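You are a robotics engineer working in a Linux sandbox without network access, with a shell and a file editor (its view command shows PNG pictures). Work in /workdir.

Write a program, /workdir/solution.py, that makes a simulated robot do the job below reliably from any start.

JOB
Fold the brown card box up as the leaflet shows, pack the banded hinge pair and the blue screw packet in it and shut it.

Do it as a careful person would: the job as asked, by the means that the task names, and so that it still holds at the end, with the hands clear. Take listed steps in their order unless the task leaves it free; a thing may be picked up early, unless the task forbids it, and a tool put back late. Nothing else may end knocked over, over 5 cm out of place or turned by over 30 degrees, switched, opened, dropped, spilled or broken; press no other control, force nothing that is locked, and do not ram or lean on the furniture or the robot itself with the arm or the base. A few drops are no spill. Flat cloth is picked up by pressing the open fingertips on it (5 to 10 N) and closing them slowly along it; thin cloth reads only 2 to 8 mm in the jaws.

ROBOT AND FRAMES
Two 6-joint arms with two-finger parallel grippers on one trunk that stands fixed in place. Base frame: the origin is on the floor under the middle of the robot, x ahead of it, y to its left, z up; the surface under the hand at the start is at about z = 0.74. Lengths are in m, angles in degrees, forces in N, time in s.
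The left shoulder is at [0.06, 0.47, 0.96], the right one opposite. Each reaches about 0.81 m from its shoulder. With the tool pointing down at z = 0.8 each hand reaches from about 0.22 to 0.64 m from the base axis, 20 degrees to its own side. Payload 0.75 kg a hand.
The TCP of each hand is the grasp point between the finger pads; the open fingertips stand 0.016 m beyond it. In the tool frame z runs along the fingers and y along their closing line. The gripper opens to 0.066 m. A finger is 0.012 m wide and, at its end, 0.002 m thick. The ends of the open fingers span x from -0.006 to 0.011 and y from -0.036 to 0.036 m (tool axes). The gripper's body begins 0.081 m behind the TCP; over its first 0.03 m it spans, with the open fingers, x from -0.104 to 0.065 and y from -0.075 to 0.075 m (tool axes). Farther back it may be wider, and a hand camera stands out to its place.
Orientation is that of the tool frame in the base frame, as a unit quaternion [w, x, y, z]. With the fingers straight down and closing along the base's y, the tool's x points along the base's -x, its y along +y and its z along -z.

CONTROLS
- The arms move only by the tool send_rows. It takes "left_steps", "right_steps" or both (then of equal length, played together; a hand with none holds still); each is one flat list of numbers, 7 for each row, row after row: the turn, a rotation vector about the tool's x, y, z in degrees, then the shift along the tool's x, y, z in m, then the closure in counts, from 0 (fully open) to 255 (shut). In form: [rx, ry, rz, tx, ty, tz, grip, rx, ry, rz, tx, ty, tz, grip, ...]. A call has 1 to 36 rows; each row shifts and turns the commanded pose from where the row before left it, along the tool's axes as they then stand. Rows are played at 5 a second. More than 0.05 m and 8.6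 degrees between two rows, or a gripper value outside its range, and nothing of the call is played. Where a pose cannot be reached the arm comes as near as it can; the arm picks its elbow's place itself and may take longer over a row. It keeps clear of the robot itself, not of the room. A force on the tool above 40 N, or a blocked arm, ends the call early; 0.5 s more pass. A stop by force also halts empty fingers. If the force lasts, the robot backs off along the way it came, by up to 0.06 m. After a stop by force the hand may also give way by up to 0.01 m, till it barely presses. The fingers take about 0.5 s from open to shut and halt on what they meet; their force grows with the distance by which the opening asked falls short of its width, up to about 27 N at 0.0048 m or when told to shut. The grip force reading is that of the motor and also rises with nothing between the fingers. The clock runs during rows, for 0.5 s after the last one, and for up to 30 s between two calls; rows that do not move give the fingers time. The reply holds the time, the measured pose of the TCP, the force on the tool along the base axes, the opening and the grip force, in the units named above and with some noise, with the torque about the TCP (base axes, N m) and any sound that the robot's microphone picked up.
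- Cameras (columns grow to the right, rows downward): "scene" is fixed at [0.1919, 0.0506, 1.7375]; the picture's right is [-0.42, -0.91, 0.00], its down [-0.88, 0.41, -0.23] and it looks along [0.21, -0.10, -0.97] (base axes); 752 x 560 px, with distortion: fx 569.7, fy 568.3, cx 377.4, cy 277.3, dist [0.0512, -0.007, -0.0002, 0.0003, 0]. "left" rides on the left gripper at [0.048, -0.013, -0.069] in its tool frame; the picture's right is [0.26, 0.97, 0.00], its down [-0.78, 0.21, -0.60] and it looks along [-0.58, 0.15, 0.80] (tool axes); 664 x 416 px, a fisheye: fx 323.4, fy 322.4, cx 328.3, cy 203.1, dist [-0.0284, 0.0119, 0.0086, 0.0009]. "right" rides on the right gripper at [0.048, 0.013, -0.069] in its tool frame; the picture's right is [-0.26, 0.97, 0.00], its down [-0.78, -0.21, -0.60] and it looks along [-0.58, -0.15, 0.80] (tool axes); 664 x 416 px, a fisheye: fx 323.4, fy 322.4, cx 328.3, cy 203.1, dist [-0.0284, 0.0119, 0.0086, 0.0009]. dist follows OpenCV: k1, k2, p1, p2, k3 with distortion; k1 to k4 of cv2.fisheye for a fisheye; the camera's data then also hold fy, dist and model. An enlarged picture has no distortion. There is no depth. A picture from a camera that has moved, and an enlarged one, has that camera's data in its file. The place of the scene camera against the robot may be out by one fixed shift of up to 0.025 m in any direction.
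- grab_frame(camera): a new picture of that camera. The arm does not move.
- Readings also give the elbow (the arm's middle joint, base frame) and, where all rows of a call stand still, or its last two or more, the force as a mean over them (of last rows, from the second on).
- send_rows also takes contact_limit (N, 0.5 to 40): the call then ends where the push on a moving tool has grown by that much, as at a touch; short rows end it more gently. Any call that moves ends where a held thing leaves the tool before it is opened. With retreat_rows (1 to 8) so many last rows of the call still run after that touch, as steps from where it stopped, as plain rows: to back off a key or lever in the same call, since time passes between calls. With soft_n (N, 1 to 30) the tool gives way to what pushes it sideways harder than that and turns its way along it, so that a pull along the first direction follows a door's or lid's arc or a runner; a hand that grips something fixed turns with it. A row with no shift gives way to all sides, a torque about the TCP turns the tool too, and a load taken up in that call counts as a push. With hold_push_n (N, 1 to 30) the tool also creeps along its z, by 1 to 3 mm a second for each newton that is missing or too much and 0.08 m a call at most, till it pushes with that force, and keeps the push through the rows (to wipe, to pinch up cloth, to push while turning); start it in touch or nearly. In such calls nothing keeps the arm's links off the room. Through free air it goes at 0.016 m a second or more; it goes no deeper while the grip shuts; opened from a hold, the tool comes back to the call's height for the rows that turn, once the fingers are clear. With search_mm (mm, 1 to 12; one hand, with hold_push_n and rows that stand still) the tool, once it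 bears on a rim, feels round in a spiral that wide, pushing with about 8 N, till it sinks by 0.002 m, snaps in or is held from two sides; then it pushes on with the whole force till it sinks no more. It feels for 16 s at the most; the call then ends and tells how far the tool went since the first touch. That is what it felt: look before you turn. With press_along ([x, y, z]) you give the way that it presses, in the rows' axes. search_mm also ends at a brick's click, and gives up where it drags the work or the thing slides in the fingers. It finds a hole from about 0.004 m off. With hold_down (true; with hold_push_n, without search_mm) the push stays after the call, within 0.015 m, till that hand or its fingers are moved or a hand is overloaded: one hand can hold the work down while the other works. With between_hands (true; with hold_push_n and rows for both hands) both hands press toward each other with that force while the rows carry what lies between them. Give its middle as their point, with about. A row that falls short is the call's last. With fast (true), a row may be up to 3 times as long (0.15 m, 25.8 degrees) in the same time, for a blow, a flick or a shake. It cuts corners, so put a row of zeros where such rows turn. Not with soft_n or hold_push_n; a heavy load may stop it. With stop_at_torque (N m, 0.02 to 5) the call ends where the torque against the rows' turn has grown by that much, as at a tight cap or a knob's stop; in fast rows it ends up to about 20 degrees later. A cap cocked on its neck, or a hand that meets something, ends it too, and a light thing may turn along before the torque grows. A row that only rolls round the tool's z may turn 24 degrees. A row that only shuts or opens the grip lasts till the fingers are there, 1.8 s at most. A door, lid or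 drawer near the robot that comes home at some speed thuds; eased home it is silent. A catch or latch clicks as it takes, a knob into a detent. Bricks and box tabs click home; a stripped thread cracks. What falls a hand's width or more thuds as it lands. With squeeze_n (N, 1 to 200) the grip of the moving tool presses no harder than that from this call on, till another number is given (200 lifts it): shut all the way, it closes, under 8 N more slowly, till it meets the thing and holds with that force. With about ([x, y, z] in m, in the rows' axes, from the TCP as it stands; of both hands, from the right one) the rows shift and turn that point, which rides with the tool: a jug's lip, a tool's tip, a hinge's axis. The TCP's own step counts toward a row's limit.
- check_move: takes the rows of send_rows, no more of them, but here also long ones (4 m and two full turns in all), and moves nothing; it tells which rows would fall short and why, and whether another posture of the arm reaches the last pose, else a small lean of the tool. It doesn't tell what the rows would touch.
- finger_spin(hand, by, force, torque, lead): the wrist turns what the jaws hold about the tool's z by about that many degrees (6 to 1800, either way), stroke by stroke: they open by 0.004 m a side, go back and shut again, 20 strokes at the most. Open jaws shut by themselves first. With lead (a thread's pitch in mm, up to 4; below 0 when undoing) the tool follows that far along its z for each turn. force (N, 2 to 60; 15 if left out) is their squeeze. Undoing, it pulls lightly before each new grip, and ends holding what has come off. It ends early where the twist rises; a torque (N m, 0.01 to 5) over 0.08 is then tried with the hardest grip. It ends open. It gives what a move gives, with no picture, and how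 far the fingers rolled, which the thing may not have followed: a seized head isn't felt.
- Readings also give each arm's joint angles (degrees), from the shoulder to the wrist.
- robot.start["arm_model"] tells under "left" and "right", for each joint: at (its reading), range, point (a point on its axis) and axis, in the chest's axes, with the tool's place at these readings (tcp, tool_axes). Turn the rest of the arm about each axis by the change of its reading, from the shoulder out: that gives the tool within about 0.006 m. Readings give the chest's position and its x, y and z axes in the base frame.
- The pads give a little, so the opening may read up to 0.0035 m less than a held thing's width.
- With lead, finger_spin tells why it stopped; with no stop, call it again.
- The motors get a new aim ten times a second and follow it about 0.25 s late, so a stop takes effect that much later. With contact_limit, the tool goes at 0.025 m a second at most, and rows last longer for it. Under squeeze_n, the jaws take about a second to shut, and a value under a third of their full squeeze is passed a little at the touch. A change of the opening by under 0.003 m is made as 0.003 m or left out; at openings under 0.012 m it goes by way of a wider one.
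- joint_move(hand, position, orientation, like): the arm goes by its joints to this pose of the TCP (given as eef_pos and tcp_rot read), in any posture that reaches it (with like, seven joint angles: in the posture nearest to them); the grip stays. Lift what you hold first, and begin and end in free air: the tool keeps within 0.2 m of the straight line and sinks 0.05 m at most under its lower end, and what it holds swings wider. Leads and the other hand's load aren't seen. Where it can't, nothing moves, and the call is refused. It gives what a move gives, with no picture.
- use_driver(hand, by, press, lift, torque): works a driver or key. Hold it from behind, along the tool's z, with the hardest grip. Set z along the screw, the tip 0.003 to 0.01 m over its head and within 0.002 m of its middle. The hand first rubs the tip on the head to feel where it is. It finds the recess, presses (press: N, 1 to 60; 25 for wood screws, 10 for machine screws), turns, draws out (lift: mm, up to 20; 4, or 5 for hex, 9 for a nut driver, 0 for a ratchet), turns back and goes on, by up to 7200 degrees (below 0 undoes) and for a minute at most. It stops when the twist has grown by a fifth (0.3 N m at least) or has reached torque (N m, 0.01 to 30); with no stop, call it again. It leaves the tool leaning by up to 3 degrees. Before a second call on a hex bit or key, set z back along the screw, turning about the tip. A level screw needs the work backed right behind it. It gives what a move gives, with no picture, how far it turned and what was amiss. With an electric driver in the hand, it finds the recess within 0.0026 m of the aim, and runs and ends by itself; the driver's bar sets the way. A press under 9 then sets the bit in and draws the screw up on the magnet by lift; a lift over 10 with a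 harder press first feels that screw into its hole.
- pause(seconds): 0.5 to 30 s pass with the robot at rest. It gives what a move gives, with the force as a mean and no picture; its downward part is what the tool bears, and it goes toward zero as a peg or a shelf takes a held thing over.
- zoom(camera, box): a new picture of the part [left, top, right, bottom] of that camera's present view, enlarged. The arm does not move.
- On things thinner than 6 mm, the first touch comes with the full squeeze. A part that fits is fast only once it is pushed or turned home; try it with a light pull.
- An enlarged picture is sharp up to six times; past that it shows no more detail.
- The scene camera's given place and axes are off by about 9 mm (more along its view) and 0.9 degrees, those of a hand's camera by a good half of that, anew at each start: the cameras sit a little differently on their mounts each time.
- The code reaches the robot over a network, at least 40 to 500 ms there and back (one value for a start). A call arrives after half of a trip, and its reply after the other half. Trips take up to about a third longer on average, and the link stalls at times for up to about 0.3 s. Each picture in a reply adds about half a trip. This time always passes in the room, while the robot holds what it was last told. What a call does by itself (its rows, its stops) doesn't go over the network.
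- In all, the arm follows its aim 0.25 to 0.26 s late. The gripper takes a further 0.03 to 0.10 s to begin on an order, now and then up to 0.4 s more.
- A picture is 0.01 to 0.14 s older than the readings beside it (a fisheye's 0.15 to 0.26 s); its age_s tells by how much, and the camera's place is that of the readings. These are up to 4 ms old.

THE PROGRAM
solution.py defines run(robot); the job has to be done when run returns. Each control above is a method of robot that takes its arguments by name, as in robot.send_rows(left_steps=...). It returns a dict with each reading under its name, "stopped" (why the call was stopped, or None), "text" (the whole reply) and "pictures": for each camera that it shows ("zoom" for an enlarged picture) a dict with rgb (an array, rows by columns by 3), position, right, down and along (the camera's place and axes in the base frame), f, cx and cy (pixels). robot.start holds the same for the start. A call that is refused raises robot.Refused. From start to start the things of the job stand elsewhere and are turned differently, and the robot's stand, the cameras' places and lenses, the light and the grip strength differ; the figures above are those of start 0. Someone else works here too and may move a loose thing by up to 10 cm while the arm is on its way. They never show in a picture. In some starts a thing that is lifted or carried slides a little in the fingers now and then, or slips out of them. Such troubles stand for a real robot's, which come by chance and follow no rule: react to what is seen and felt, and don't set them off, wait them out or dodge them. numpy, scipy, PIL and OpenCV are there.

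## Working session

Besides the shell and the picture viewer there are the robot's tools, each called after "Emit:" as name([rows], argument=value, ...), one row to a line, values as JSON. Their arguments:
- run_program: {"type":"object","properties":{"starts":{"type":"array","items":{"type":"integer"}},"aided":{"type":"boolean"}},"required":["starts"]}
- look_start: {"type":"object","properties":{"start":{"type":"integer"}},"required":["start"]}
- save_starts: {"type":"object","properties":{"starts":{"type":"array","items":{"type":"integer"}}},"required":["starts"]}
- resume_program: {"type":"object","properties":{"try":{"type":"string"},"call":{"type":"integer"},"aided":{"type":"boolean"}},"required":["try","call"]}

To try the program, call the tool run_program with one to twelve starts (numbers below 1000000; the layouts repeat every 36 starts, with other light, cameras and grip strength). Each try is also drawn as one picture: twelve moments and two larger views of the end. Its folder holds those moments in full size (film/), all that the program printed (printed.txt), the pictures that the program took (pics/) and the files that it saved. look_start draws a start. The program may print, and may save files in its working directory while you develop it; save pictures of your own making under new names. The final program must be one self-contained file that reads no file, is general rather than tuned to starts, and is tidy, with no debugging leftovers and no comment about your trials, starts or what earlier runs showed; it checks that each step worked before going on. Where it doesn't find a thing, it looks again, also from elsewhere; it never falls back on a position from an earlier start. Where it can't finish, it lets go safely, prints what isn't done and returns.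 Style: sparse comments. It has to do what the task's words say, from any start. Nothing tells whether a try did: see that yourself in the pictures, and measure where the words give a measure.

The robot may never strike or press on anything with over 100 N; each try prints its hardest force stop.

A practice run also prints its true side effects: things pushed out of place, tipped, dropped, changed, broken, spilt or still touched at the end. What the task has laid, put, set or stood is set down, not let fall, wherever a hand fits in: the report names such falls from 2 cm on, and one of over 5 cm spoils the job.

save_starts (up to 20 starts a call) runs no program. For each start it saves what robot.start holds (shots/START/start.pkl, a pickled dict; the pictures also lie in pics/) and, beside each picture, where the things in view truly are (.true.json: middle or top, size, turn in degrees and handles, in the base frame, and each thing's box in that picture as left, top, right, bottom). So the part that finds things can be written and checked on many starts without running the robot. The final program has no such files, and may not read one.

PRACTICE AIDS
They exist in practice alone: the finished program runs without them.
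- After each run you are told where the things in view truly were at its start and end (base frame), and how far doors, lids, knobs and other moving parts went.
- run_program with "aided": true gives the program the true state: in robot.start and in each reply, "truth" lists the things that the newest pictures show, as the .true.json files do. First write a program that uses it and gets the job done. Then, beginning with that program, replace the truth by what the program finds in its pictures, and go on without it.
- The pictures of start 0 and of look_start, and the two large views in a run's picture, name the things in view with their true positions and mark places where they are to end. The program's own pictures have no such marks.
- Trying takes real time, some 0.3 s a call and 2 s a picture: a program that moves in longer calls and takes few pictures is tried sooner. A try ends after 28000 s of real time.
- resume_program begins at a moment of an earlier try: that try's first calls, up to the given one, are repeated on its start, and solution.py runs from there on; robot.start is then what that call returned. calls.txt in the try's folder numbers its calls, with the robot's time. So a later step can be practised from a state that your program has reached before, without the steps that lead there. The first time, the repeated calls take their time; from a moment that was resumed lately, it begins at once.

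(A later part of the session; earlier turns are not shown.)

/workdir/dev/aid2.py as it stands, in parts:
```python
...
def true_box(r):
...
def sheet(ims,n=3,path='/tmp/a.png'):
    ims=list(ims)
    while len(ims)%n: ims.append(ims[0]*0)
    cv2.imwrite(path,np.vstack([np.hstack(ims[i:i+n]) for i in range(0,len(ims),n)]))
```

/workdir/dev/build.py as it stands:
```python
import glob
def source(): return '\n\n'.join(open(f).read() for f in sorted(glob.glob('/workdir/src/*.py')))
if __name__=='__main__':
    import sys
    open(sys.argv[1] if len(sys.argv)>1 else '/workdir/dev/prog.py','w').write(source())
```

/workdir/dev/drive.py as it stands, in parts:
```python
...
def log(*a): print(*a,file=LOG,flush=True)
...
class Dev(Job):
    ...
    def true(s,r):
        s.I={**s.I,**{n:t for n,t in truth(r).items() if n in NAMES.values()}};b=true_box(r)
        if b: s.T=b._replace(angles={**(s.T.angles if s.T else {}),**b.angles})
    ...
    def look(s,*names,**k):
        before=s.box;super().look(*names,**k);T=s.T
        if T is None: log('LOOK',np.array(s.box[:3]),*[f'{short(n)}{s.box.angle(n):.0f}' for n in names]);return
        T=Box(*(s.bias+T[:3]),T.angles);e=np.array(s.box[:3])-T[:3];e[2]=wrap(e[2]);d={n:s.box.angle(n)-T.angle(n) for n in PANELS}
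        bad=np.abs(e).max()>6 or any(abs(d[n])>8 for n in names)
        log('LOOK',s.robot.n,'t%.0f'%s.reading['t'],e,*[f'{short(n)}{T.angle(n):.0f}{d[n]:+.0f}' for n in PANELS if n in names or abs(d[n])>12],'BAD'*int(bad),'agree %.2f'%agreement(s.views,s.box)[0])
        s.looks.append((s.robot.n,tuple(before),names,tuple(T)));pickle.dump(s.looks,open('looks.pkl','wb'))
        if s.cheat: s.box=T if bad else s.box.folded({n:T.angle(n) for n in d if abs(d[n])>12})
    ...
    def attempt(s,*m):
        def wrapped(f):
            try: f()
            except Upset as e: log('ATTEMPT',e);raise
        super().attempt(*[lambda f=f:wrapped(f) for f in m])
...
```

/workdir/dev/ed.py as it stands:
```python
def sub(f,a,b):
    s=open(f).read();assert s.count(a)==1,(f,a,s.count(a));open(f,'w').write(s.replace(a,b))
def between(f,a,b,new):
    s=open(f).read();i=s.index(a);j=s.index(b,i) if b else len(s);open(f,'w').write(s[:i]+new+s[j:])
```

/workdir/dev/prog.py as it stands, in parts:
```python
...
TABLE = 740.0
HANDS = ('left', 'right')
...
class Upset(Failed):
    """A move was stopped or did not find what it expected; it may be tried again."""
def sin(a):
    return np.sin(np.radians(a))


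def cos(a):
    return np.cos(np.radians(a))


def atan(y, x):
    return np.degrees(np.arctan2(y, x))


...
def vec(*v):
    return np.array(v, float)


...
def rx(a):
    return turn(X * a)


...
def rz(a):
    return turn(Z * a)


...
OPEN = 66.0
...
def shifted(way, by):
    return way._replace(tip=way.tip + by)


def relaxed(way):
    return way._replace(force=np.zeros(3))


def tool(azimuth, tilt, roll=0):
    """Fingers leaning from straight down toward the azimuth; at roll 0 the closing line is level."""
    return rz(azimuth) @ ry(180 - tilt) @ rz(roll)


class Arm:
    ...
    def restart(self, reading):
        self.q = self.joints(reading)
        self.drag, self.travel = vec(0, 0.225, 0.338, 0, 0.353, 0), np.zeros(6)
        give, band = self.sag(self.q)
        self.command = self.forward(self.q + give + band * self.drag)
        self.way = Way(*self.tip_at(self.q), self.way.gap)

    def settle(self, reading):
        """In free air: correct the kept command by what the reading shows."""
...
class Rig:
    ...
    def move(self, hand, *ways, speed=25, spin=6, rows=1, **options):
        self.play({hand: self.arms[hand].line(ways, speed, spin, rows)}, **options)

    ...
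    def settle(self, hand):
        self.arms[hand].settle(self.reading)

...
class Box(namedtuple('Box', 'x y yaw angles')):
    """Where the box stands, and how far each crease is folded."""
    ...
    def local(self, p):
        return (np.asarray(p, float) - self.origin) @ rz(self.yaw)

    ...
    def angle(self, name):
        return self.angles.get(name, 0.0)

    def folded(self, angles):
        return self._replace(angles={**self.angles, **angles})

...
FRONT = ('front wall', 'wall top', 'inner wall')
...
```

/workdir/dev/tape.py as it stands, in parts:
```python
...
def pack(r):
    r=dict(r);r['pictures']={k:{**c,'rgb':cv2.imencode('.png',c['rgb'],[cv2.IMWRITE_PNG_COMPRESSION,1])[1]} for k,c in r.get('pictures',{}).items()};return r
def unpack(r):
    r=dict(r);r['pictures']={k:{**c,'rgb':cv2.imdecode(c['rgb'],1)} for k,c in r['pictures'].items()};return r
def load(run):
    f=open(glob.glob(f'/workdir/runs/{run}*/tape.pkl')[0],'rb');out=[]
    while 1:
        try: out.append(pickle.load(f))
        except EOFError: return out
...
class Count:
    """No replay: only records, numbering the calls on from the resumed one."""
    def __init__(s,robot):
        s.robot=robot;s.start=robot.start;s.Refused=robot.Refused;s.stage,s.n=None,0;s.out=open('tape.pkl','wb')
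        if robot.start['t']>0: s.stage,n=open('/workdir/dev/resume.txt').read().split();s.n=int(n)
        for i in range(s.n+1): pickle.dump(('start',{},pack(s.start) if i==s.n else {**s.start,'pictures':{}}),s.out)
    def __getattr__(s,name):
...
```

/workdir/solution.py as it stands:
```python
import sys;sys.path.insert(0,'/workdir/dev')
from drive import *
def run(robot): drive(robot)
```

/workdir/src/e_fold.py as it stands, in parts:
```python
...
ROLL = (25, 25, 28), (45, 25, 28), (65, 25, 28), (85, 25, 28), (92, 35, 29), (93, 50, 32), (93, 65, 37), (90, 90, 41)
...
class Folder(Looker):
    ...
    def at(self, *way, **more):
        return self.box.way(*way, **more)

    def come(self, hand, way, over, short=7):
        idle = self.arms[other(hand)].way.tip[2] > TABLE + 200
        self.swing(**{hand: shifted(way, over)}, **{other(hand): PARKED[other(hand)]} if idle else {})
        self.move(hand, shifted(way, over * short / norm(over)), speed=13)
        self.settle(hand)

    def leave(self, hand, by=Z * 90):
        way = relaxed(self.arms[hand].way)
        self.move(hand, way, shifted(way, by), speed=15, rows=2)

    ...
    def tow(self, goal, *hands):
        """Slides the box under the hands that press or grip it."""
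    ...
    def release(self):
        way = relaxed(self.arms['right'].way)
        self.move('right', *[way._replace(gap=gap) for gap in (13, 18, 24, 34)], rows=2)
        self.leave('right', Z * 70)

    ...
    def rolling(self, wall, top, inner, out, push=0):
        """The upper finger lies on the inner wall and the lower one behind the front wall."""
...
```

View /workdir/runs/040_start0/film.png

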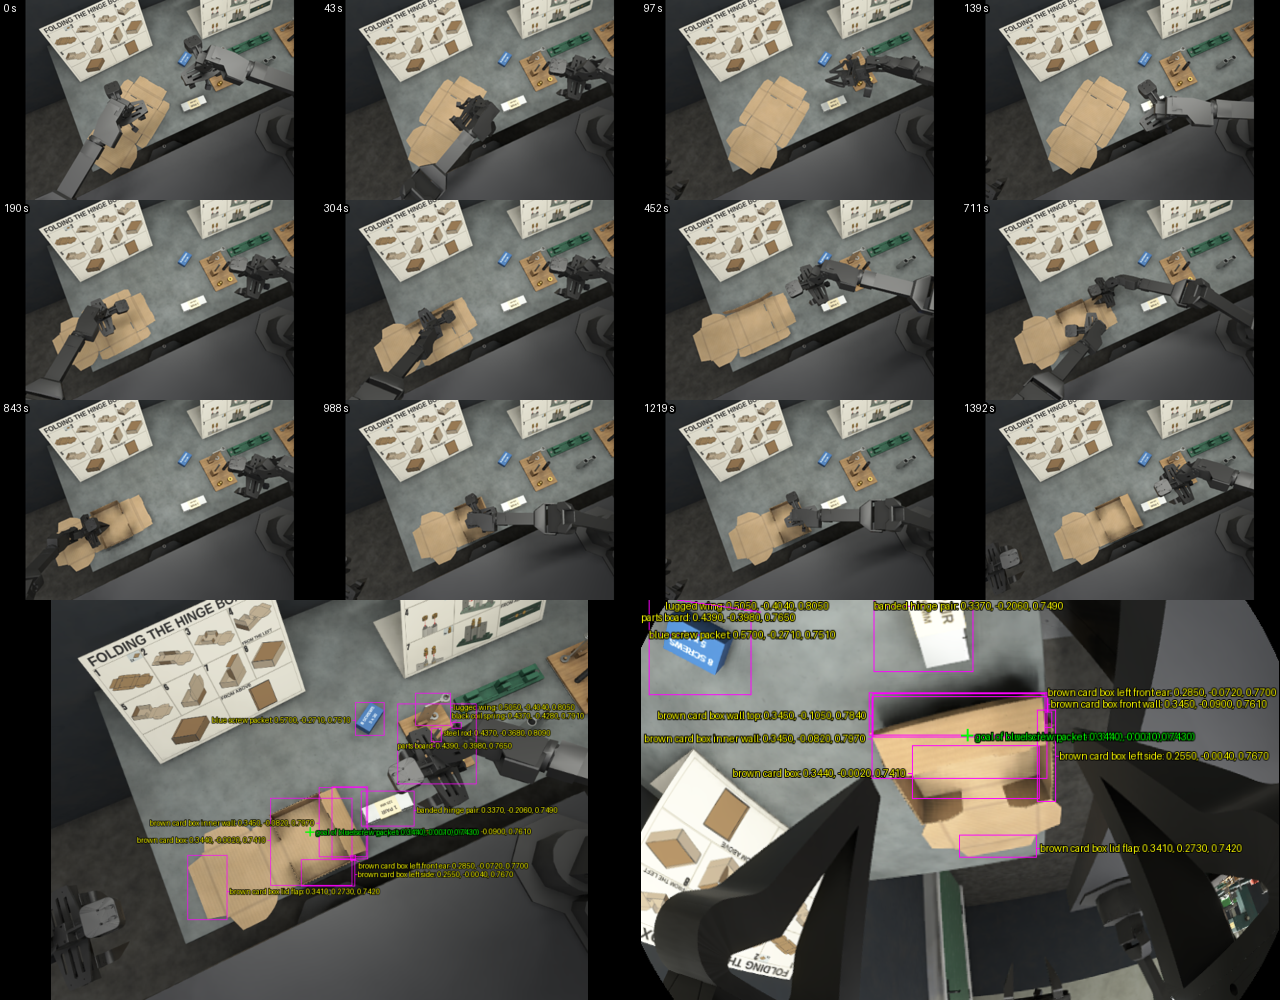

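```bash
cd /workdir; cat > dev/t14.py <<'E'
import sys;sys.path.insert(0,'/workdir/dev')
from aid2 import *
from tape import load,unpack
def tip(run,a,b):
    T=load(run);old=None
    for i in range(a,min(b,len(T))):
        n,k,r=T[i];B=true_box(r)
        if not B or 'inner wall' not in B.angles: continue
        f,w,n_=[B.angle(x) for x in FRONT]
        C=vec(-71.6-50.1*cos(f)-6.6*cos(f+w),1.5+50.1*sin(f)+6.6*sin(f+w));t=f+w+n_
        E=C+49.7*vec(-cos(t),sin(t))
        print(i,'%.1f %.1f %.1f tot %.1f'%(f,w,n_,w+n_),'C',C,'end',E,'w%.1f'%(1000*r['right_grip_width']),'ears %.1f %.1f'%(B.angle('far front ear'),B.angle('near front ear')),'click'*('click' in r['text']))
if __name__=='__main__': tip(sys.argv[1],int(sys.argv[2]),int(sys.argv[3]))
E
python dev/t14.py 040_start0 339 356; ls runs | grep 033; python - <<'E'
import sys;sys.path.insert(0,'/workdir/dev')
from tape import load
T=load('040_start0')
for t in T[348][2]['truth']:
    if 'wall' in t['name'] or t['name']=='brown card box': print(t)
import glob
for f in sorted(glob.glob('/workdir/runs/03[0-6]*/tape.pkl')):
    T=load(f.split('/')[-2])
    c=[i for i,x in enumerate(T) if 'click' in x[2].get('text','')]
    print(f.split('/')[-2],len(T),c)
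E
```

```text
339 86.7 4.0 17.2 tot 21.2 C [-74.4  58.1] end [-59.1 105.4] w29.8 ears 93.0 89.1 
340 89.0 36.6 109.8 tot 146.4 C [-68.6  57. ] end [-40.4  16. ] w24.5 ears 89.5 89.5 
341 90.5 51.7 122.5 tot 174.2 C [-65.9  55.6] end [-61.4   6.2] w11.8 ears 89.9 89.9 
342 90.5 59.6 119.9 tot 179.5 C [-65.4  54.9] end [-65.4   5.2] w8.4 ears 90.0 90.0 
343 90.5 60.9 118.7 tot 179.6 C [-65.4  54.8] end [-65.5   5.1] w8.2 ears 90.0 90.0 
344 90.5 61.1 118.5 tot 179.6 C [-65.4  54.7] end [-65.4   5. ] w8.2 ears 90.0 90.0 
345 90.5 61.1 118.5 tot 179.6 C [-65.4  54.7] end [-65.4   5. ] w8.2 ears 90.0 90.0 
346 90.5 61.1 118.4 tot 179.5 C [-65.4  54.7] end [-65.4   5. ] w8.2 ears 90.0 90.0 
347 90.5 61.5 118.1 tot 179.6 C [-65.3  54.7] end [-65.4   5. ] w8.9 ears 90.0 90.0 
348 90.5 61.9 117.7 tot 179.6 C [-65.3  54.7] end [-65.4   5. ] w11.4 ears 90.0 90.0 
349 90.5 62.1 117.5 tot 179.6 C [-65.3  54.6] end [-65.4   4.9] w15.2 ears 90.0 90.0 
350 90.5 60.0 119.5 tot 179.5 C [-65.4  54.8] end [-65.4   5.1] w8.2 ears 90.0 90.0 
351 90.5 60.7 118.8 tot 179.5 C [-65.4  54.8] end [-65.4   5.1] w8.6 ears 90.0 90.0 
352 90.5 61.4 118.2 tot 179.6 C [-65.3  54.7] end [-65.4   5. ] w10.6 ears 90.0 90.0 
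353 90.5 61.9 117.7 tot 179.6 C [-65.3  54.7] end [-65.4   5. ] w13.7 ears 90.0 90.0 
354 90.5 62.2 117.4 tot 179.6 C [-65.3  54.6] end [-65.4   4.9] w16.5 ears 90.0 90.0 
355 90.5 59.9 119.6 tot 179.5 C [-65.4  54.9] end [-65.4   5.2] w8.2 ears 90.0 90.0 
033_start25
{'name': 'brown card box', 'centre': [0.345, 0.018, 0.741], 'size': [0.173, 0.143, 0.003], 'yaw': -1.0, 'tilt': 0, 'foot_top_z': [0.74, 0.743]}
{'name': 'brown card box inner wall', 'centre': [0.343, -0.047, 0.77], 'handles': [[0.343, -0.047, 0.753]], 'moves': 'turns', 'axis': [-1.0, 0.03, 0.0], 'pivot': [0.343, -0.047, 0.795], 'now': 117.7, 'shut_open': [90.0, 0.0]}
{'name': 'brown card box front wall', 'centre': [0.343, -0.053, 0.767], 'moves': 'turns', 'axis': [-1.0, 0.03, 0.0], 'pivot': [0.343, -0.053, 0.742], 'now': 90.5, 'shut_open': [90.0, 0.0]}
{'name': 'brown card box wall top', 'centre': [0.343, -0.05, 0.793], 'moves': 'turns', 'axis': [-1.0, 0.03, 0.0], 'pivot': [0.343, -0.053, 0.792], 'now': 61.9, 'shut_open': [90.0, 0.0]}
{'name': 'brown card box back wall', 'centre': [0.347, 0.115, 0.741], 'moves': 'turns', 'axis': [1.0, -0.03, 0.0], 'pivot': [0.346, 0.09, 0.741], 'now': 0.0, 'shut_open': [90.0, 0.0]}
030_start25 188 []
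031_start25 145 []
032_start25 216 []
033_start25 228 [215]
034_start25 373 []
035_start25 345 []
036_start25 372 []
```

```bash
cd /workdir; python dev/t14.py 033_start25 195 220; python - <<'E'
import sys;sys.path.insert(0,'/workdir/dev')
from tape import load
for r in ('034_start25','035_start25','036_start25'):
    T=load(r);print(r,[i for i,x in enumerate(T) if 'lick' in x[2].get('text','')])
E
echo; grep -n "roll_front\|lock_front" runs/038_start0/log.txt | head -14 | cut -c1-150
```

```text
195 90.3 64.1 115.7 tot 179.8 C [-65.4  54.5] end [-65.5   4.8] w8.1 ears 89.8 89.8 
196 90.3 64.1 115.7 tot 179.8 C [-65.4  54.5] end [-65.5   4.8] w8.1 ears 89.8 89.8 
197 90.3 64.1 115.7 tot 179.8 C [-65.4  54.5] end [-65.5   4.8] w8.1 ears 89.8 89.8 
198 90.3 64.1 115.7 tot 179.8 C [-65.4  54.5] end [-65.5   4.8] w8.1 ears 89.8 89.8 
199 90.3 64.1 115.7 tot 179.8 C [-65.4  54.5] end [-65.5   4.8] w8.1 ears 89.8 89.8 
200 90.3 64.1 115.7 tot 179.8 C [-65.4  54.5] end [-65.5   4.8] w8.1 ears 89.8 89.8 
201 90.3 64.1 115.7 tot 179.8 C [-65.4  54.5] end [-65.5   4.8] w8.1 ears 89.8 89.8 
202 90.3 64.1 115.7 tot 179.8 C [-65.4  54.5] end [-65.5   4.8] w8.1 ears 89.8 89.8 
203 90.3 64.1 115.7 tot 179.8 C [-65.4  54.5] end [-65.5   4.8] w8.1 ears 89.8 89.8 
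204 90.3 64.1 115.7 tot 179.8 C [-65.4  54.5] end [-65.5   4.8] w8.1 ears 89.8 89.8 
205 90.3 64.1 115.7 tot 179.8 C [-65.4  54.5] end [-65.5   4.8] w8.1 ears 89.8 89.8 
206 90.3 64.1 115.7 tot 179.8 C [-65.4  54.5] end [-65.5   4.8] w8.1 ears 89.8 89.8 
207 90.3 64.1 115.7 tot 179.8 C [-65.4  54.5] end [-65.5   4.8] w8.1 ears 89.8 89.8 
208 90.3 64.1 115.7 tot 179.8 C [-65.4  54.5] end [-65.5   4.8] w8.1 ears 89.8 89.8 
209 90.3 64.1 115.7 tot 179.8 C [-65.4  54.5] end [-65.5   4.8] w8.1 ears 89.8 89.8 
210 90.3 64.1 115.7 tot 179.8 C [-65.4  54.5] end [-65.5   4.8] w8.1 ears 89.8 89.8 
211 90.3 64.1 115.7 tot 179.8 C [-65.4  54.5] end [-65.5   4.8] w8.1 ears 89.8 89.8 
212 90.3 67.3 112.7 tot 180.0 C [-65.2  54.1] end [-65.5   4.4] w8.4 ears 89.8 89.8 
213 90.5 71.2 108.9 tot 180.1 C [-64.9  53.7] end [-65.4   4. ] w8.9 ears 90.0 90.0 
214 90.5 75.4 104.8 tot 180.2 C [-64.8  53.2] end [-65.4   3.5] w9.5 ears 90.0 90.0 
215 90.5 79.5 100.9 tot 180.4 C [-64.7  52.7] end [-65.4   3.1] w10.3 ears 90.0 90.0 click
216 90.5 79.5 100.9 tot 180.4 C [-64.7  52.7] end [-65.4   3.1] w11.1 ears 90.0 90.0 
217 90.5 80.0 100.4 tot 180.4 C [-64.7  52.7] end [-65.4   3. ] w13.8 ears 90.0 90.0 
218 90.5 80.0 100.4 tot 180.4 C [-64.7  52.7] end [-65.4   3. ] w13.8 ears 90.0 90.0 
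219 89.5 79.8 99.2 tot 179.0 C [-65.6  52.8] end [-64.3   3.1] w17.0 ears 89.6 89.6 
034_start25 []
035_start25 []
036_start25 []
```

```bash
cd /workdir; python - <<'E'
import sys;sys.path.insert(0,'/workdir/dev')
from aid2 import *
from tape import load,unpack
T=load('040_start0')
L=[(i,x[0],x[1].get('camera')) for i,x in enumerate(T[:60]) if x[0] in('grab_frame','zoom')]
print(L)
ims=[]
for i,n,c in L[:22]:
    r=unpack(T[i][2]);p=r['pictures'].get(c if n=='grab_frame' else 'zoom')
    ims.append(cv2.resize(p['rgb'][...,::-1],(332,208)))
sheet(ims,5)
E
```

```text
[(2, 'grab_frame', 'scene'), (3, 'zoom', 'scene'), (5, 'grab_frame', 'left'), (7, 'grab_frame', 'left'), (9, 'grab_frame', 'left'), (11, 'grab_frame', 'left'), (13, 'grab_frame', 'left'), (15, 'grab_frame', 'left'), (17, 'grab_frame', 'left'), (20, 'grab_frame', 'left'), (22, 'grab_frame', 'left'), (26, 'grab_frame', 'right'), (28, 'grab_frame', 'right'), (30, 'grab_frame', 'right'), (32, 'grab_frame', 'right'), (34, 'grab_frame', 'right'), (36, 'grab_frame', 'right'), (38, 'grab_frame', 'right'), (40, 'grab_frame', 'right'), (42, 'grab_frame', 'right'), (46, 'grab_frame', 'right'), (47, 'grab_frame', 'scene'), (49, 'grab_frame', 'right'), (50, 'grab_frame', 'scene'), (52, 'grab_frame', 'right'), (53, 'grab_frame', 'scene')]
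```

```bash
cd /workdir; for r in 038_start0 038_start24 038_start33 038_start8 039_start0 039_start24; do echo == $r; grep "roll_front\|lock_front\|release" runs/$r/log.txt | head -22 | cut -c1-130; done
```

```text
== 038_start0
== 038_start24
== 038_start33
== 038_start8
350 roll_front/sw |r e[1,0,-1] F[-3,-3,2] w30/0 @348,144,-2.5
351 roll_front/mo |r e[1,1,1] F[-2,-3,1] w30/0 @348,144,-2.4
352 roll_front/mo |r e[0,0,1] F[-3,-4,2] w30/0 fw85 @348,144,-2.4
353 roll_front/mo |r e[-2,4,7] F[3,10,3] w16/24 fs89 ns89 iw71 wt91 ffe90 fw89 @348,144,-2.2
354 roll_front/mo |r e[-2,4,7] F[2,6,11] w16/24 @348,144,-2.2
412 roll_front/sw |r e[1,0,-4] F[-2,-4,1] w31/0 @352,150,3.4
413 roll_front/mo |r e[1,-1,0] F[-3,-3,2] w31/0 @352,150,3.4
414 roll_front/mo |r e[1,-1,5] F[-4,-8,9] w48/3 nbe78 ns88 fw79 nfe110 @352,150,3.4
415 roll_front/mo |r e[1,9,24] F[2,9,11] w33/21 ns91 iw87 wt26 fw86 nfe112 @352,151,3.6
416 roll_front/mo |r e[2,8,23] F[-4,-7,19] w32/23 iw94 wt22 nfe108 @352,151,3.8
464 roll_front/sw |r e[-1,0,-3] F[-2,-5,1] w13/0 @353,146,2.5
465 roll_front/mo |r e[5,0,21] F[-9,-21,20] w12/0 nbe81 @354,154,4.5
466 roll_front/mo |r e[4,3,2] F[-1,-4,3] w9/0 nbe89 @355,164,6.7
467 roll_front/mo |r e[1,-5,-17] F[4,2,1] w10/0 @355,167,6.5
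468 roll_front/mo |r e[-2,-5,-20] F[-4,-8,9] w0/24 @355,167,6.5
== 039_start0
375 roll_front/sw |r e[1,-2,-2] F[-2,-3,2] w30/0 @352,147,-0.9
376 roll_front/mo |r e[-1,1,1] F[-2,-3,2] w30/0 @352,147,-0.9
377 roll_front/mo |r e[1,-1,0] F[-2,-5,2] w30/0 fw84 wt5 iw42 @352,147,-0.9
378 roll_front/mo |r e[1,17,41] F[1,7,20] w10/0 ns69 fw102 nfe133 fs72 wt12 iw51 ffe141 @352,147,-0.9
379 roll_front/mo |r e[1,15,38] F[-2,2,24] w0/20 fw106 nfe145 fs68 iw48 ffe148 @352,147,-0.9
408 lock_front/mo |r e[-5,-6,-11] F[-2,-1,0] w34/0 @353,164,-1.0
409 lock_front/mo |r e[1,-1,-2] F[-1,0,-2] w34/0 @353,164,-1.0
427 roll_front/sw |r e[-1,-2,1] F[-4,-4,0] w30/0 @358,146,-0.9
428 roll_front/mo |r e[3,0,0] F[-2,-3,3] w30/0 @358,146,-0.9
429 roll_front/mo |r e[-1,-1,-1] F[-4,-4,1] w30/0 fw89 iw34 @358,146,-0.9
430 roll_front/mo |r e[1,11,38] F[-6,-9,20] w16/16 ns77 fw95 nfe113 fs76 wt14 iw68 ffe119 @358,147,-0.7
431 roll_front/mo |r e[1,11,38] F[-6,-11,32] w14/27 wt16 @358,147,-0.7
461 lock_front/mo |r e[-4,-7,-10] F[-1,-2,0] w34/0 @358,155,-1.3
462 lock_front/mo |r e[2,-1,2] F[-1,0,-2] w34/0 @358,155,-1.3
470 roll_front/sw |r e[5,0,-1] F[-3,-4,1] w30/0 @358,155,-1.3
471 roll_front/mo |r e[-1,0,0] F[-3,-3,2] w30/0 @358,155,-1.3
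472 roll_front/mo |r e[-2,0,0] F[-3,-4,3] w36/0 fw87 wt7 iw42 @358,155,-1.3
473 roll_front/mo |r e[0,12,37] F[-3,-6,17] w27/27 ns77 fw93 nfe107 fs78 wt9 iw77 ffe101 @359,156,-0.9
474 roll_front/mo |r e[0,11,36] F[-3,-4,26] w24/22 iw80 @359,156,-0.9
504 lock_front/mo |r e[-4,-7,-9] F[-1,-1,0] w34/0 @361,174,-1.7
505 lock_front/mo |r e[1,0,2] F[0,0,-3] w34/0 @361,174,-1.7
523 roll_front/sw |r e[3,0,-3] F[-2,-4,2] w30/0 @355,146,-2.0
== 039_start24
414 roll_front/sw |r e[-1,2,2] F[-2,-3,1] w30/0 @342,149,-2.4
415 roll_front/mo |r e[0,0,2] F[-1,-3,3] w30/0 @342,149,-2.4
416 roll_front/mo |r e[1,-1,-1] F[-2,-4,2] w30/0 fw80 wt4 iw43 @342,149,-2.4
417 roll_front/mo |r e[-1,5,11] F[1,4,5] w18/17 ns87 fw90 fs87 wt28 ffe90 iw127 @342,149,-2.4
418 roll_front/mo |r e[-1,3,8] F[-1,-1,12] w13/22 wt43 iw124 @342,149,-2.4
449 lock_front/mo |r e[0,-4,-3] F[0,0,2] w34/0 fw88 wt46 iw103 @337,12,0.9
450 lock_front/mo |r e[1,-1,-2] F[0,1,-2] w34/2 wt43 iw98 @339,9,0.9
478 roll_front/sw |r e[0,1,2] F[-2,-2,1] w66/0 @348,151,5.1
479 roll_front/mo |r e[1,1,-1] F[-2,-3,1] w66/0 @348,151,5.1
480 roll_front/mo |r e[-1,-1,-1] F[-3,-6,2] w66/0 fw83 @348,151,5.1
481 roll_front/mo |r e[-3,2,5] F[2,10,1] w12/8 ns89 fw90 fs90 wt51 iw123 @348,151,5.1
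482 roll_front/mo |r e[-2,2,5] F[1,3,9] w12/24 @348,151,5.1
513 lock_front/mo |r e[-2,-2,-1] F[0,-1,3] w34/0 fw87 wt45 iw102 @336,15,1.1
514 lock_front/mo |r e[0,0,0] F[0,0,-4] w34/2 iw97 @338,12,0.9
532 roll_front/sw |r e[0,2,0] F[-3,-3,1] w66/0 @350,140,6.0
533 roll_front/mo |r e[0,-2,1] F[-3,-3,1] w66/0 @350,140,6.0
534 roll_front/mo |r e[1,-1,-1] F[-4,-6,1] w66/0 fw82 @350,140,6.0
535 roll_front/mo |r e[-1,2,4] F[0,5,4] w12/6 ns89 fw90 wt52 iw122 @350,140,6.0
536 roll_front/mo |r e[-1,2,4] F[0,3,9] w12/23 @350,140,6.0
566 lock_front/mo |r e[-1,-4,-2] F[-3,-1,2] w35/0 fw87 wt45 iw102 @335,14,0.6
567 lock_front/mo |r e[0,-1,1] F[0,2,-2] w35/0 ns87 fw52 wt34 iw74 @337,37,0.2
585 roll_front/sw |r e[0,0,4] F[-3,-2,1] w66/0 @352,144,3.6
```

```bash
cd /workdir; python dev/t14.py 033_start25 150 196 | awk 'NR==1||$3!=p{print} {p=$3}' | cut -c1-110; cat runs/033_start25/solution.py | head -80
```

```text
150 90.3 64.1 115.7 tot 179.8 C [-65.4  54.5] end [-65.5   4.8] w8.1 ears 89.8 89.8 
import sys;sys.path.insert(0,'/workdir/dev')
from m2 import *
def run(robot):
    c=Count(robot);s=Job(c,OFF25);h='right';a=s.arms[h];a.way=a.way._replace(gap=0)
    s.say('now',h);w=a.way;top=s.at((-20,-73.1,50),np.eye(3)).tip
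    for k in(-3,-6,-9,-12,-15):
        Q=turn(rz(s.yaw)@X*k);s.move(h,Way(top+Q@(w.tip-top),Q@w.R,0,-3*Z),spin=1.5,squeeze_n=16);s.say(f'rock {k}',h)
    w=a.way
    for g in(12,15,18,24,34): s.move(h,w._replace(gap=g),rows=3);s.say('open',h)
    s.move(h,Way(w.tip+Z*50,w.R,34,np.zeros(3)),speed=10);s.say('up',h);s.look()
    if s.angle['front wall']>80:
        s.move(h,s.at((-20,-68.3,62),tool(0,0),0),rows=4);s.move(h,s.at((-20,-68.3,54),tool(0,0),0),s.at((-20,-68.3,53),tool(0,0),0,-25*Z),rows=5);s.say('press',h)
        s.move(h,s.at((-20,-68.3,90),tool(0,0),0),rows=5);s.say('up',h)
    s.park('right');s.snap();s.say('end')
```

```bash
cd /workdir; cat > dev/exp.py <<'E'
"""Dev only: a job resumed in mid stage, with the calibration of an earlier try."""
from drive import *
import drive as D
def resumed(robot,cls=Dev):
    D.LOG=open('log.txt','w');c=Count(robot);j=cls(c);j.looks=[];stage,run=c.stage.split('@')
    d=pickle.load(open(f'/workdir/runs/{run}/state_{stage}.pkl','rb'));j.__dict__.update(d);j.true(c.start);j.said={}
    j.box=Box(*(j.bias+j.T[:3]),j.T.angles)
    for h,a in j.arms.items(): a.restart(c.start);a.way=a.way._replace(gap=OPEN)
    pickle.dump(d,open(f'state_{stage}.pkl','wb'))
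    return j
def guarded(f):
    def run(robot):
        try: f(robot)
        except Failed as e: log('FAILED',e)
        except Exception: print(traceback.format_exc()[-900:])
    return run
E
python - <<'E'
import sys;sys.path.insert(0,'/workdir/dev')
from ed import *
f='src/e_fold.py'
between(f,'ROLL = ','# Where two','ROLL = (20, 20, 20), (35, 28, 22), (52, 38, 25), (65, 46, 28), (78, 54, 32), (88, 60, 35), (90, 66, 37)\n')
between(f,'    def rolling(','    def lift_lid','''    def rolling(self, wall, top, inner, out, push=0):
        """The upper finger lies on the inner wall, and the lower one stays just behind the front wall's foot."""
        t = wall + top + inner
        y = -71.6 - 50.1 * cos(wall) - 6.6 * cos(wall + top) - out * cos(t) - 2.5 * sin(t)
        z = 1.5 + 50.1 * sin(wall) + 6.6 * sin(wall + top) + out * sin(t) - 2.5 * cos(t)
        span = y + 73.1 + 20 * cos(wall) + np.interp(t, (215, 245), (6, 0))
        lean = np.clip(atan(z - 14, span), 12, 46)
        gap = np.clip(span / cos(lean), np.interp(t, (110, 170, 200), (30, 56, 8)), OPEN)
        force = push * vec(0, sin(t) - 0.6 * cos(t), cos(t) + 0.6 * sin(t))
        return self.at(vec(-20, y, z) - rx(lean) @ Y * gap / 2, rx(lean) @ tool(0, 0), gap, np.maximum(force, (0, 0, -99)))

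    def roll_front(self):
        """Stands the front wall up and rolls the inner wall over it. The finger slides away from the creases, so that both bend."""
        wall, top, inner = map(self.box.angle, FRONT)
        if top + inner < 60:
            self.come('right', self.rolling(wall - 14, top, inner, 22), vec(0, -15, 50), 0)
            ways = [self.rolling(wall + (86 - wall) * t, top + 3 * t, inner + 4 * t, 22 - 3 * t, 3 * t) for t in np.linspace(0, 1, 6)]
        else:
            ways = [self.at(vec(-20, -71.6, 1.5) + rx(-a) @ vec(0, -42, -3) + rx(45) @ Y * OPEN / 2, rx(45) @ tool(0, 0), OPEN)
                    for a in np.linspace(wall - 10, 88, 7)]
            ways.append(self.rolling(88, top, inner, 14))
            self.come('right', ways[0], vec(0, -35, 45), 0)
        self.move('right', *ways, speed=7)
        self.box = self.box.folded(dict(zip(FRONT, (55, 50, 45))))
        for stage in ROLL:
            if sum(stage[:2]) > min(top + inner + 8, 120):
                self.move('right', self.rolling(89, *stage, 5), speed=4, spin=3, squeeze_n=12)
        self.move('right', self.rolling(89, 90, 72, 38, 4)._replace(gap=0), rows=6)
        if self.gap('right') < 4:
            raise Upset('the front wall is not in the pinch')

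    def lock_front(self):
        """Rocking the pinch outward lifts the tabs over the floor; rocking it inward pushes them into their slots."""
        way = self.arms['right'].way
        lean = atan(*(way.R[:, 2] @ rz(self.box.yaw) * (1, 1, -1))[1:])
        out = way.R[:, 1] * np.sign(way.R[:, 1] @ rz(self.box.yaw)[:, 1])
        foot = self.box.local(way.tip - out * (self.gap('right') + 1.4) / 2)

        def rock(lean):
            touch = vec(0, 0, (51 - foot[2]) * (lean < 0))
            tip = foot + touch + rx(lean) @ (Y * (self.gap('right') + 1.4) / 2 - touch)
            self.move('right', self.at(tip, rx(lean) @ tool(0, 0), 0, -2 * Z), spin=2, squeeze_n=12)
            return 'click' in self.heard

        for _ in range(3):
            while lean > -13 and not rock(lean := lean - 5):
                pass
            while lean < 4 and 'click' not in self.heard and (self.gap('right') > 10.5 or lean < -2) and not rock(lean := lean + 3):
                pass
            if 'click' in self.heard:
                self.box = self.box.folded(dict(zip(FRONT, (90, 82, 98))))
                break
        self.release()

    def bring_near(self):
        """The pinch draws the box to where the hand can lean inward; the other hand goes along."""
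        held = self.arms['left'].way
        self.move('left', shifted(relaxed(held), 5 * Z), rows=2)
        self.move('right', self.arms['right'].way._replace(force=-2 * Z), rows=2)
        self.tow(self.box._replace(x=338, y=62), *HANDS)
        self.settle('right')
        self.move('left', shifted(self.arms['left'].way, -5 * Z)._replace(force=-12 * Z), rows=4)

''')
E
python dev/build.py; cat > solution.py <<'E'
import sys;sys.path.insert(0,'/workdir/dev')
from exp import *
@guarded
def run(robot):
    j=resumed(robot);j.heard=''
    j.attempt(j.hold_floor,j.roll_front,j.bring_near,j.lock_front,lambda:j.leave('left'))
    j.look('front wall')
E
echo "fold_front@040_start0 333" > dev/resume.txt; sed -n 330,336p runs/040_start0/calls.txt; python -V
python - <<'E'
import sys;sys.path.insert(0,'/workdir/dev')
from aid2 import *
class F(Folder):
    def __init__(s): s.box=Box(0,0,0,{})
f=F()
for st in [(32,2,15,22),(60,3,17,21),(86,5,19,19)]+[(89,*r) for r in ROLL]+[(89,90,72,38)]:
    w=f.rolling(*st,5);c=w.R[:,1]*np.sign(w.R[1,1]);t=w.tip-Z*TABLE
    print(st,'up',(t+c*w.gap/2)[1:],'low',(t-c*w.gap/2)[1:],'gap %.0f lean %.0f'%(w.gap,atan(w.R[1,2],-w.R[2,2])),w.force)
E
```

```text
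330 900.8 s send_rows
331 900.9 s zoom
332 901.2 s grab_frame
333 901.5 s grab_frame
334 905.5 s send_rows
335 907.7 s send_rows
336 909.7 s send_rows
Python 3.13.15
(32, 2, 15, 22) up [-135.9   46.7] low [-156.7   25.1] gap 30 lean 46 [0.  1.8 5.5]
(60, 3, 17, 21) up [-105.8   71. ] low [-126.6   49.4] gap 30 lean 46 [0.  4.4 3.8]
(86, 5, 19, 19) up [-70.8  76.8] low [-91.7  55.2] gap 30 lean 46 [0.  5.7 1.1]
(89, 20, 20, 20) up [-59.7  74.9] low [-86.2  47.4] gap 38 lean 46 [ 0.   5.8 -0.8]
(89, 35, 28, 22) up [-50.5  69.6] low [-84.   34.9] gap 48 lean 46 [ 0.  5. -3.]
(89, 52, 38, 25) up [-42.4  58.7] low [-79.4  20.3] gap 53 lean 46 [ 0.   3.1 -4.9]
(89, 65, 46, 28) up [-39.4  47.3] low [-79.4  14. ] gap 52 lean 40 [ 0.   1.1 -5.7]
(89, 78, 54, 32) up [-40.3  34. ] low [-78.2  14. ] gap 43 lean 28 [ 0.   0.  -5.7]
(89, 88, 60, 35) up [-44.7  23.9] low [-75.  14.] gap 32 lean 18 [ 0.   0.  -5.2]
(89, 90, 66, 37) up [-48.   19.2] low [-73.4  13.8] gap 26 lean 12 [ 0.   0.  -4.8]
(89, 90, 72, 38) up [-51.1  16.6] low [-73.4  11.8] gap 23 lean 12 [ 0.   0.  -4.5]
```

Emit:
resume_program(try="040_start0", call=333, aided=true)

```text
start 0: the program ran to its end; ended at 902 s after 0 calls; force stops 0; side effects: none; picture: runs/041_start0/film.png
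truly, at the start (base frame, m): brown card box middle [0.42, 0.078, 0.741], turned 34.0 degrees; banded hinge pair middle [0.337, -0.206, 0.749], turned 88.0 degrees; brown card box inside top [0.419, 0.079, 0.743], turned 34.0 degrees; blue screw packet middle [0.57, -0.271, 0.751], turned -58.0 degrees; brown card box back wall middle [0.365, 0.158, 0.741], turned to -0.0 degrees (shut 90.0, open 0.0); brown card box left back ear middle [0.273, 0.095, 0.741], turned to 0.0 degrees (shut 90.0, open 0.0); brown card box left side middle [0.327, 0.015, 0.741], turned to 0.0 degrees (shut 90.0, open 0.0); steel rod middle [0.437, -0.368, 0.809], turned -90.0 degrees; brown card box lid middle [0.314, 0.234, 0.741], turned to -0.0 degrees (shut 90.0, open 0.0); brown card box left lid wing middle [0.229, 0.179, 0.741], turned to 0.0 degrees (shut 90.0, open 0.0); brown card box front wall middle [0.474, -0.002, 0.741], turned to -0.0 degrees (shut 90.0, open 0.0); brown card box right back ear middle [0.458, 0.22, 0.741], turned to 0.0 degrees (shut 90.0, open 0.0); brown card box left front ear middle [0.382, -0.065, 0.741], turned to -0.0 degrees (shut 90.0, open 0.0); brown card box right side middle [0.512, 0.141, 0.741], turned to -0.0 degrees (shut 90.0, open 0.0); brass finial middle [0.374, -0.368, 0.769], turned -90.0 degrees; brown card box wall top middle [0.49, -0.025, 0.741], turned to -0.0 degrees (shut 90.0, open 0.0)
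truly, at the end (base frame, m): brown card box middle [0.356, 0.147, 0.742], turned -1.0 degrees; banded hinge pair middle [0.337, -0.206, 0.749], turned 88.0 degrees; brown card box inside top [0.356, 0.149, 0.743], turned -1.0 degrees; blue screw packet middle [0.57, -0.271, 0.751], turned -58.0 degrees; brown card box inner wall middle [0.353, 0.025, 0.805], turned to 15.6 degrees (shut 90.0, open 0.0); brown card box wall top middle [0.353, 0.038, 0.78], turned to 2.4 degrees (shut 90.0, open 0.0); brown card box lid flap middle [0.363, 0.422, 0.741], turned to 0.1 degrees (shut 90.0, open 0.0); brown card box front wall middle [0.354, 0.058, 0.76], turned to 45.8 degrees (shut 90.0, open 0.0); brown card box left front ear middle [0.293, 0.08, 0.771], turned to 89.1 degrees (shut 90.0, open 0.0); brown card box right front ear middle [0.414, 0.079, 0.769], turned to 93.0 degrees (shut 90.0, open 0.0); brown card box lid middle [0.361, 0.335, 0.742], turned to -0.0 degrees (shut 90.0, open 0.0); brown card box left lid wing middle [0.26, 0.341, 0.742], turned to 0.2 degrees (shut 90.0, open 0.0); brown card box right lid wing middle [0.461, 0.336, 0.742], turned to 0.2 degrees (shut 90.0, open 0.0); brown card box left side middle [0.265, 0.149, 0.766], turned to 80.4 degrees (shut 90.0, open 0.0); brown card box right side middle [0.445, 0.145, 0.767], turned to 85.0 degrees (shut 90.0, open 0.0); steel rod middle [0.437, -0.368, 0.809], turned -90.0 degrees
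truly, parts that move: brown card box back wall turns from 90 (shut) to 0 (open) degrees: -0 at the start, -0.8 to 0.3 on the way, 0 at the end; brown card box left back ear turns from 90 (shut) to 0 (open) degrees: 0 at the start, -14.7 to 152.1 on the way, 90 at the end; brown card box left side turns from 90 (shut) to 0 (open) degrees: 0 at the start, 0 to 142.8 on the way, 80.4 at the end; brown card box lid turns from 90 (shut) to 0 (open) degrees: -0 at the start, -0.5 to 0.1 on the way, -0 at the end; brown card box left lid wing turns from 90 (shut) to 0 (open) degrees: 0 at the start, 0 to 0.2 on the way, 0.2 at the end; brown card box front wall turns from 90 (shut) to 0 (open) degrees: -0 at the start, -0.2 to 89.4 on the way, 45.8 at the end; brown card box right back ear turns from 90 (shut) to 0 (open) degrees: 0 at the start, -27.9 to 154.6 on the way, 90.2 at the end; brown card box left front ear turns from 90 (shut) to 0 (open) degrees: -0 at the start, -14.7 to 150 on the way, 89.1 at the end
Traceback (most recent call last):
  File "/workdir/dev/exp.py", line 13, in run
    try: f(robot)
         ~^^^^^^^
  File "solution.py", line 5, in run
    j=resumed(robot);j.heard=''
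  File "/workdir/dev/exp.py", line 5, in resumed
    D.LOG=open('log.txt','w');c=Count(robot);j=cls(c);j.looks=[];stage,run=c.stage.split('@')
                                               ~~~^^^
  File "/workdir/dev/prog.py", line 263, in __init__
    self.arms = {h: Arm(h, robot.start) for h in HANDS}
                    ~~~^^^^^^^^^^^^^^^^
  File "/workdir/dev/prog.py", line 107, in __init__
    (p, R), (eye, axes) = self.forward(self.q), picture_pose(reading['pictures'][name])
                                                             ~~~~~~~~~~~~~~~~~~~^^^^^^
KeyError: 'left'
```

```bash
cd /workdir; python - <<'E'
import sys;sys.path.insert(0,'/workdir/dev')
from ed import *
sub('dev/tape.py',"""        for i in range(s.n+1): pickle""","""        if s.stage: s.start={**s.start,'pictures':unpack(pickle.load(open(f"/workdir/runs/{s.stage.split('@')[1]}/tape.pkl",'rb'))[2])['pictures']}
        for i in range(s.n+1): pickle""")
sub('dev/tape.py',"pack(s.start) if i==s.n else","pack(s.start) if i in(0,s.n) else")
E
```

```text
(no output)
```

Emit:
resume_program(try="040_start0", call=333, aided=true)

```text
start 0: the program ran to its end; ended at 999 s after 54 calls; force stops 0; side effects: none; picture: runs/042_start0/film.png
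truly, at the start (base frame, m): brown card box middle [0.42, 0.078, 0.741], turned 34.0 degrees; banded hinge pair middle [0.337, -0.206, 0.749], turned 88.0 degrees; brown card box inside top [0.419, 0.079, 0.743], turned 34.0 degrees; blue screw packet middle [0.57, -0.271, 0.751], turned -58.0 degrees; brown card box back wall middle [0.365, 0.158, 0.741], turned to -0.0 degrees (shut 90.0, open 0.0); brown card box left back ear middle [0.273, 0.095, 0.741], turned to 0.0 degrees (shut 90.0, open 0.0); brown card box left side middle [0.327, 0.015, 0.741], turned to 0.0 degrees (shut 90.0, open 0.0); steel rod middle [0.437, -0.368, 0.809], turned -90.0 degrees; brown card box lid middle [0.314, 0.234, 0.741], turned to -0.0 degrees (shut 90.0, open 0.0); brown card box left lid wing middle [0.229, 0.179, 0.741], turned to 0.0 degrees (shut 90.0, open 0.0); brown card box front wall middle [0.474, -0.002, 0.741], turned to -0.0 degrees (shut 90.0, open 0.0); brown card box right back ear middle [0.458, 0.22, 0.741], turned to 0.0 degrees (shut 90.0, open 0.0); brown card box left front ear middle [0.382, -0.065, 0.741], turned to -0.0 degrees (shut 90.0, open 0.0); brown card box right side middle [0.512, 0.141, 0.741], turned to -0.0 degrees (shut 90.0, open 0.0); brass finial middle [0.374, -0.368, 0.769], turned -90.0 degrees; brown card box wall top middle [0.49, -0.025, 0.741], turned to -0.0 degrees (shut 90.0, open 0.0)
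truly, at the end (base frame, m): brown card box middle [0.344, 0.059, 0.741], turned -1.0 degrees; banded hinge pair middle [0.337, -0.206, 0.749], turned 88.0 degrees; brown card box inside top [0.344, 0.061, 0.743], turned -1.0 degrees; blue screw packet middle [0.57, -0.271, 0.751], turned -58.0 degrees; brown card box wall top middle [0.341, -0.043, 0.785], turned to 34.4 degrees (shut 90.0, open 0.0); brown card box inner wall middle [0.342, -0.02, 0.797], turned to 71.0 degrees (shut 90.0, open 0.0); brown card box lid flap middle [0.35, 0.334, 0.742], turned to 0.1 degrees (shut 90.0, open 0.0); brown card box front wall middle [0.341, -0.028, 0.762], turned to 52.8 degrees (shut 90.0, open 0.0); steel rod middle [0.437, -0.368, 0.809], turned -90.0 degrees; brown card box left front ear middle [0.282, -0.008, 0.77], turned to 88.6 degrees (shut 90.0, open 0.0); brown card box right front ear middle [0.4, -0.011, 0.768], turned to 89.4 degrees (shut 90.0, open 0.0); brass finial middle [0.374, -0.368, 0.769], turned -90.0 degrees; brown card box lid middle [0.348, 0.247, 0.742], turned to -0.1 degrees (shut 90.0, open 0.0); brown card box left lid wing middle [0.247, 0.253, 0.742], turned to 0.2 degrees (shut 90.0, open 0.0); brown card box right lid wing middle [0.449, 0.248, 0.742], turned to 0.2 degrees (shut 90.0, open 0.0); black coil spring middle [0.437, -0.428, 0.791], turned -90.0 degrees
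truly, parts that move: brown card box back wall turns from 90 (shut) to 0 (open) degrees: -0 at the start, -1 to 0.4 on the way, 0.1 at the end; brown card box left back ear turns from 90 (shut) to 0 (open) degrees: 0 at the start, 0 to 90 on the way, 87.4 at the end; brown card box left side turns from 90 (shut) to 0 (open) degrees: 0 at the start, 0 to 88 on the way, 83.2 at the end; brown card box lid turns from 90 (shut) to 0 (open) degrees: -0 at the start, -0.1 to -0 on the way, -0.1 at the end; brown card box left lid wing turns from 90 (shut) to 0 (open) degrees: 0 at the start, 0 to 0.2 on the way, 0.2 at the end; brown card box front wall turns from 90 (shut) to 0 (open) degrees: -0 at the start, -0 to 92.2 on the way, 52.8 at the end; brown card box right back ear turns from 90 (shut) to 0 (open) degrees: 0 at the start, 0 to 90.2 on the way, 90.1 at the end; brown card box left front ear turns from 90 (shut) to 0 (open) degrees: -0 at the start, -0 to 102.1 on the way, 88.6 at the end
```

```bash
cd /workdir; cut -c1-170 runs/042_start0/log.txt
```

```text
334 hold/sw |l e[-1,-3,0] F[1,0,2] w18/0 |r e[1,1,-1] F[3,2,0] w66/0 nbe90 ns80 fw46 fbe90 nfe89 fs85 wt2 iw16 ffe93 @356,147,-1.4
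335 hold/mo |l e[2,0,1] F[-2,1,2] w1/0 @356,147,-1.4
336 hold/mo |l e[-2,1,-1] F[3,-1,21] w1/0 @356,147,-1.4
337 roll_front/sw |r e[2,-1,-3] F[-2,-2,2] w30/0 @356,147,-1.4
338 roll_front/mo |r e[0,2,0] F[-2,-3,2] w30/0 @356,147,-1.4
339 roll_front/mo |r e[2,3,6] F[-1,-4,2] w30/0 fw88 @356,147,-1.4
340 roll_front/mo |r e[1,1,4] F[-2,-6,2] w38/0 fw91 nfe93 wt10 iw24 ffe97 @356,147,-1.4
341 roll_front/mo |r e[1,2,5] F[-3,-6,6] w48/0 nfe102 wt17 iw34 ffe116 @356,147,-1.4
342 roll_front/mo |r e[1,1,4] F[-1,-5,9] w53/2 wt41 iw37 ffe114 @356,147,-1.4
343 roll_front/mo |r e[2,1,9] F[-4,-7,14] w53/2 nfe100 wt35 iw57 ffe111 @356,147,-1.4
344 roll_front/mo |r e[3,4,15] F[-2,-4,15] w44/4 nfe97 wt26 iw79 ffe102 @356,147,-1.4
346 roll_front/mo |r e[0,1,2] F[-1,-4,5] w31/2 ns85 nfe89 wt38 iw107 ffe90 @356,147,-1.4 !row 5 (right hand): SLIP
349 roll_front/mo |r e[-1,-1,-2] F[2,3,2] w24/4 wt36 iw121 @356,146,-1.4 !row 4 (right hand): SLIP !row 1 (right hand): SLIP
350 roll_front/mo |r e[-1,-3,-5] F[0,2,11] w16/9 fs87 wt48 @356,146,-1.4
351 bring_near/mo |l e[-2,4,-4] F[0,-1,-3] w1/0 ns88 wt55 @356,147,-1.6
352 bring_near/mo |r e[0,-4,-7] F[1,1,7] w11/10 wt57 @357,148,-1.6
353 tow/to |l e[2,0,2] F[-2,2,3] w1/0 |r e[-1,-2,-7] F[4,5,-3] w10/11 wt60 @345,66,-1.4
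354 tow/to |l e[2,0,2] F[2,-1,0] w1/0 |r e[-1,-3,-6] F[-2,-3,-2] w10/10 @346,66,-1.6
355 bring_near/mo |l e[0,3,0] F[2,-2,13] w1/0 wt57 iw119 @345,65,-1.3
356 rock/mo |r e[0,-1,0] F[-3,-7,3] w9/10 wt60 @345,65,-1.3
357 rock/mo |r e[0,0,1] F[-1,-2,1] w9/10 @345,65,-1.3
358 rock/mo |r e[0,2,1] F[-2,-4,3] w9/11 @345,65,-1.3
359 rock/mo |r e[-1,5,2] F[-1,0,0] w10/14 @344,64,-1.4
360 rock/mo |r e[-2,6,1] F[0,0,0] w14/12 @344,64,-1.6
361 rock/mo |r e[-2,3,2] F[0,6,-4] w12/11 @344,64,-1.6
362 rock/mo |r e[-2,2,1] F[0,4,0] w10/10 @344,64,-1.6
363 rock/mo |r e[-2,1,0] F[3,6,1] w9/10 @344,64,-1.6
364 rock/mo |r e[-2,0,0] F[0,4,2] w9/10 @344,64,-1.6
365 rock/mo |r e[-2,3,0] F[-3,-3,1] w9/12 @344,64,-1.6
366 rock/mo |r e[-1,5,0] F[-2,-2,1] w12/12 @344,63,-1.6
367 rock/mo |r e[-2,5,1] F[-1,0,0] w16/12 @344,63,-2.0
368 rock/mo |r e[-2,2,1] F[1,3,-3] w14/10 nbe88 @344,63,-2.0
369 rock/mo |r e[-2,2,0] F[1,6,1] w12/11 @344,63,-2.0
370 rock/mo |r e[-2,2,0] F[2,5,1] w10/11 @344,63,-2.0
371 rock/mo |r e[-2,0,-1] F[0,3,-2] w9/10 @344,63,-2.0
372 rock/mo |r e[-2,-1,-1] F[2,4,-4] w9/10 @344,63,-2.0
373 rock/mo |r e[-2,2,-1] F[-2,-3,0] w9/12 @344,63,-2.0
374 rock/mo |r e[-3,4,0] F[-2,-2,0] w12/12 @343,62,-2.0
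375 rock/mo |r e[-3,5,0] F[-3,-3,0] w16/13 @344,62,-2.0
376 rock/mo |r e[-2,1,0] F[-2,1,-2] w14/11 @344,62,-1.8
377 rock/mo |r e[-2,1,0] F[0,4,0] w12/10 @344,62,-1.8
378 rock/mo |r e[-2,1,-1] F[1,4,1] w10/10 @344,62,-1.6
379 rock/mo |r e[-2,0,-1] F[1,4,3] w9/10 @344,62,-1.6
380 rock/mo |r e[-2,-1,-2] F[1,3,1] w9/11 @344,62,-1.6
381 release/mo |r e[-2,-1,-1] F[-1,1,-2] w34/1 wt51 iw111 @344,62,-1.6
382 release/mo |r e[1,1,1] F[1,0,-3] w34/0 ns83 fw53 wt34 iw71 @344,59,-1.3
383 <lambda>/mo |l e[2,-1,1] F[2,-1,-3] w1/0 @344,59,-1.3
384 look/st |l e[0,3,0] F[3,0,-1] w66/0 |r e[1,1,1] F[2,3,0] w66/0 @344,59,-1.0
LOOK 387 t998 [ 0.6 -1.9 -0.8] fw53+2 wt34+16 iw71-26  agree 0.74
```

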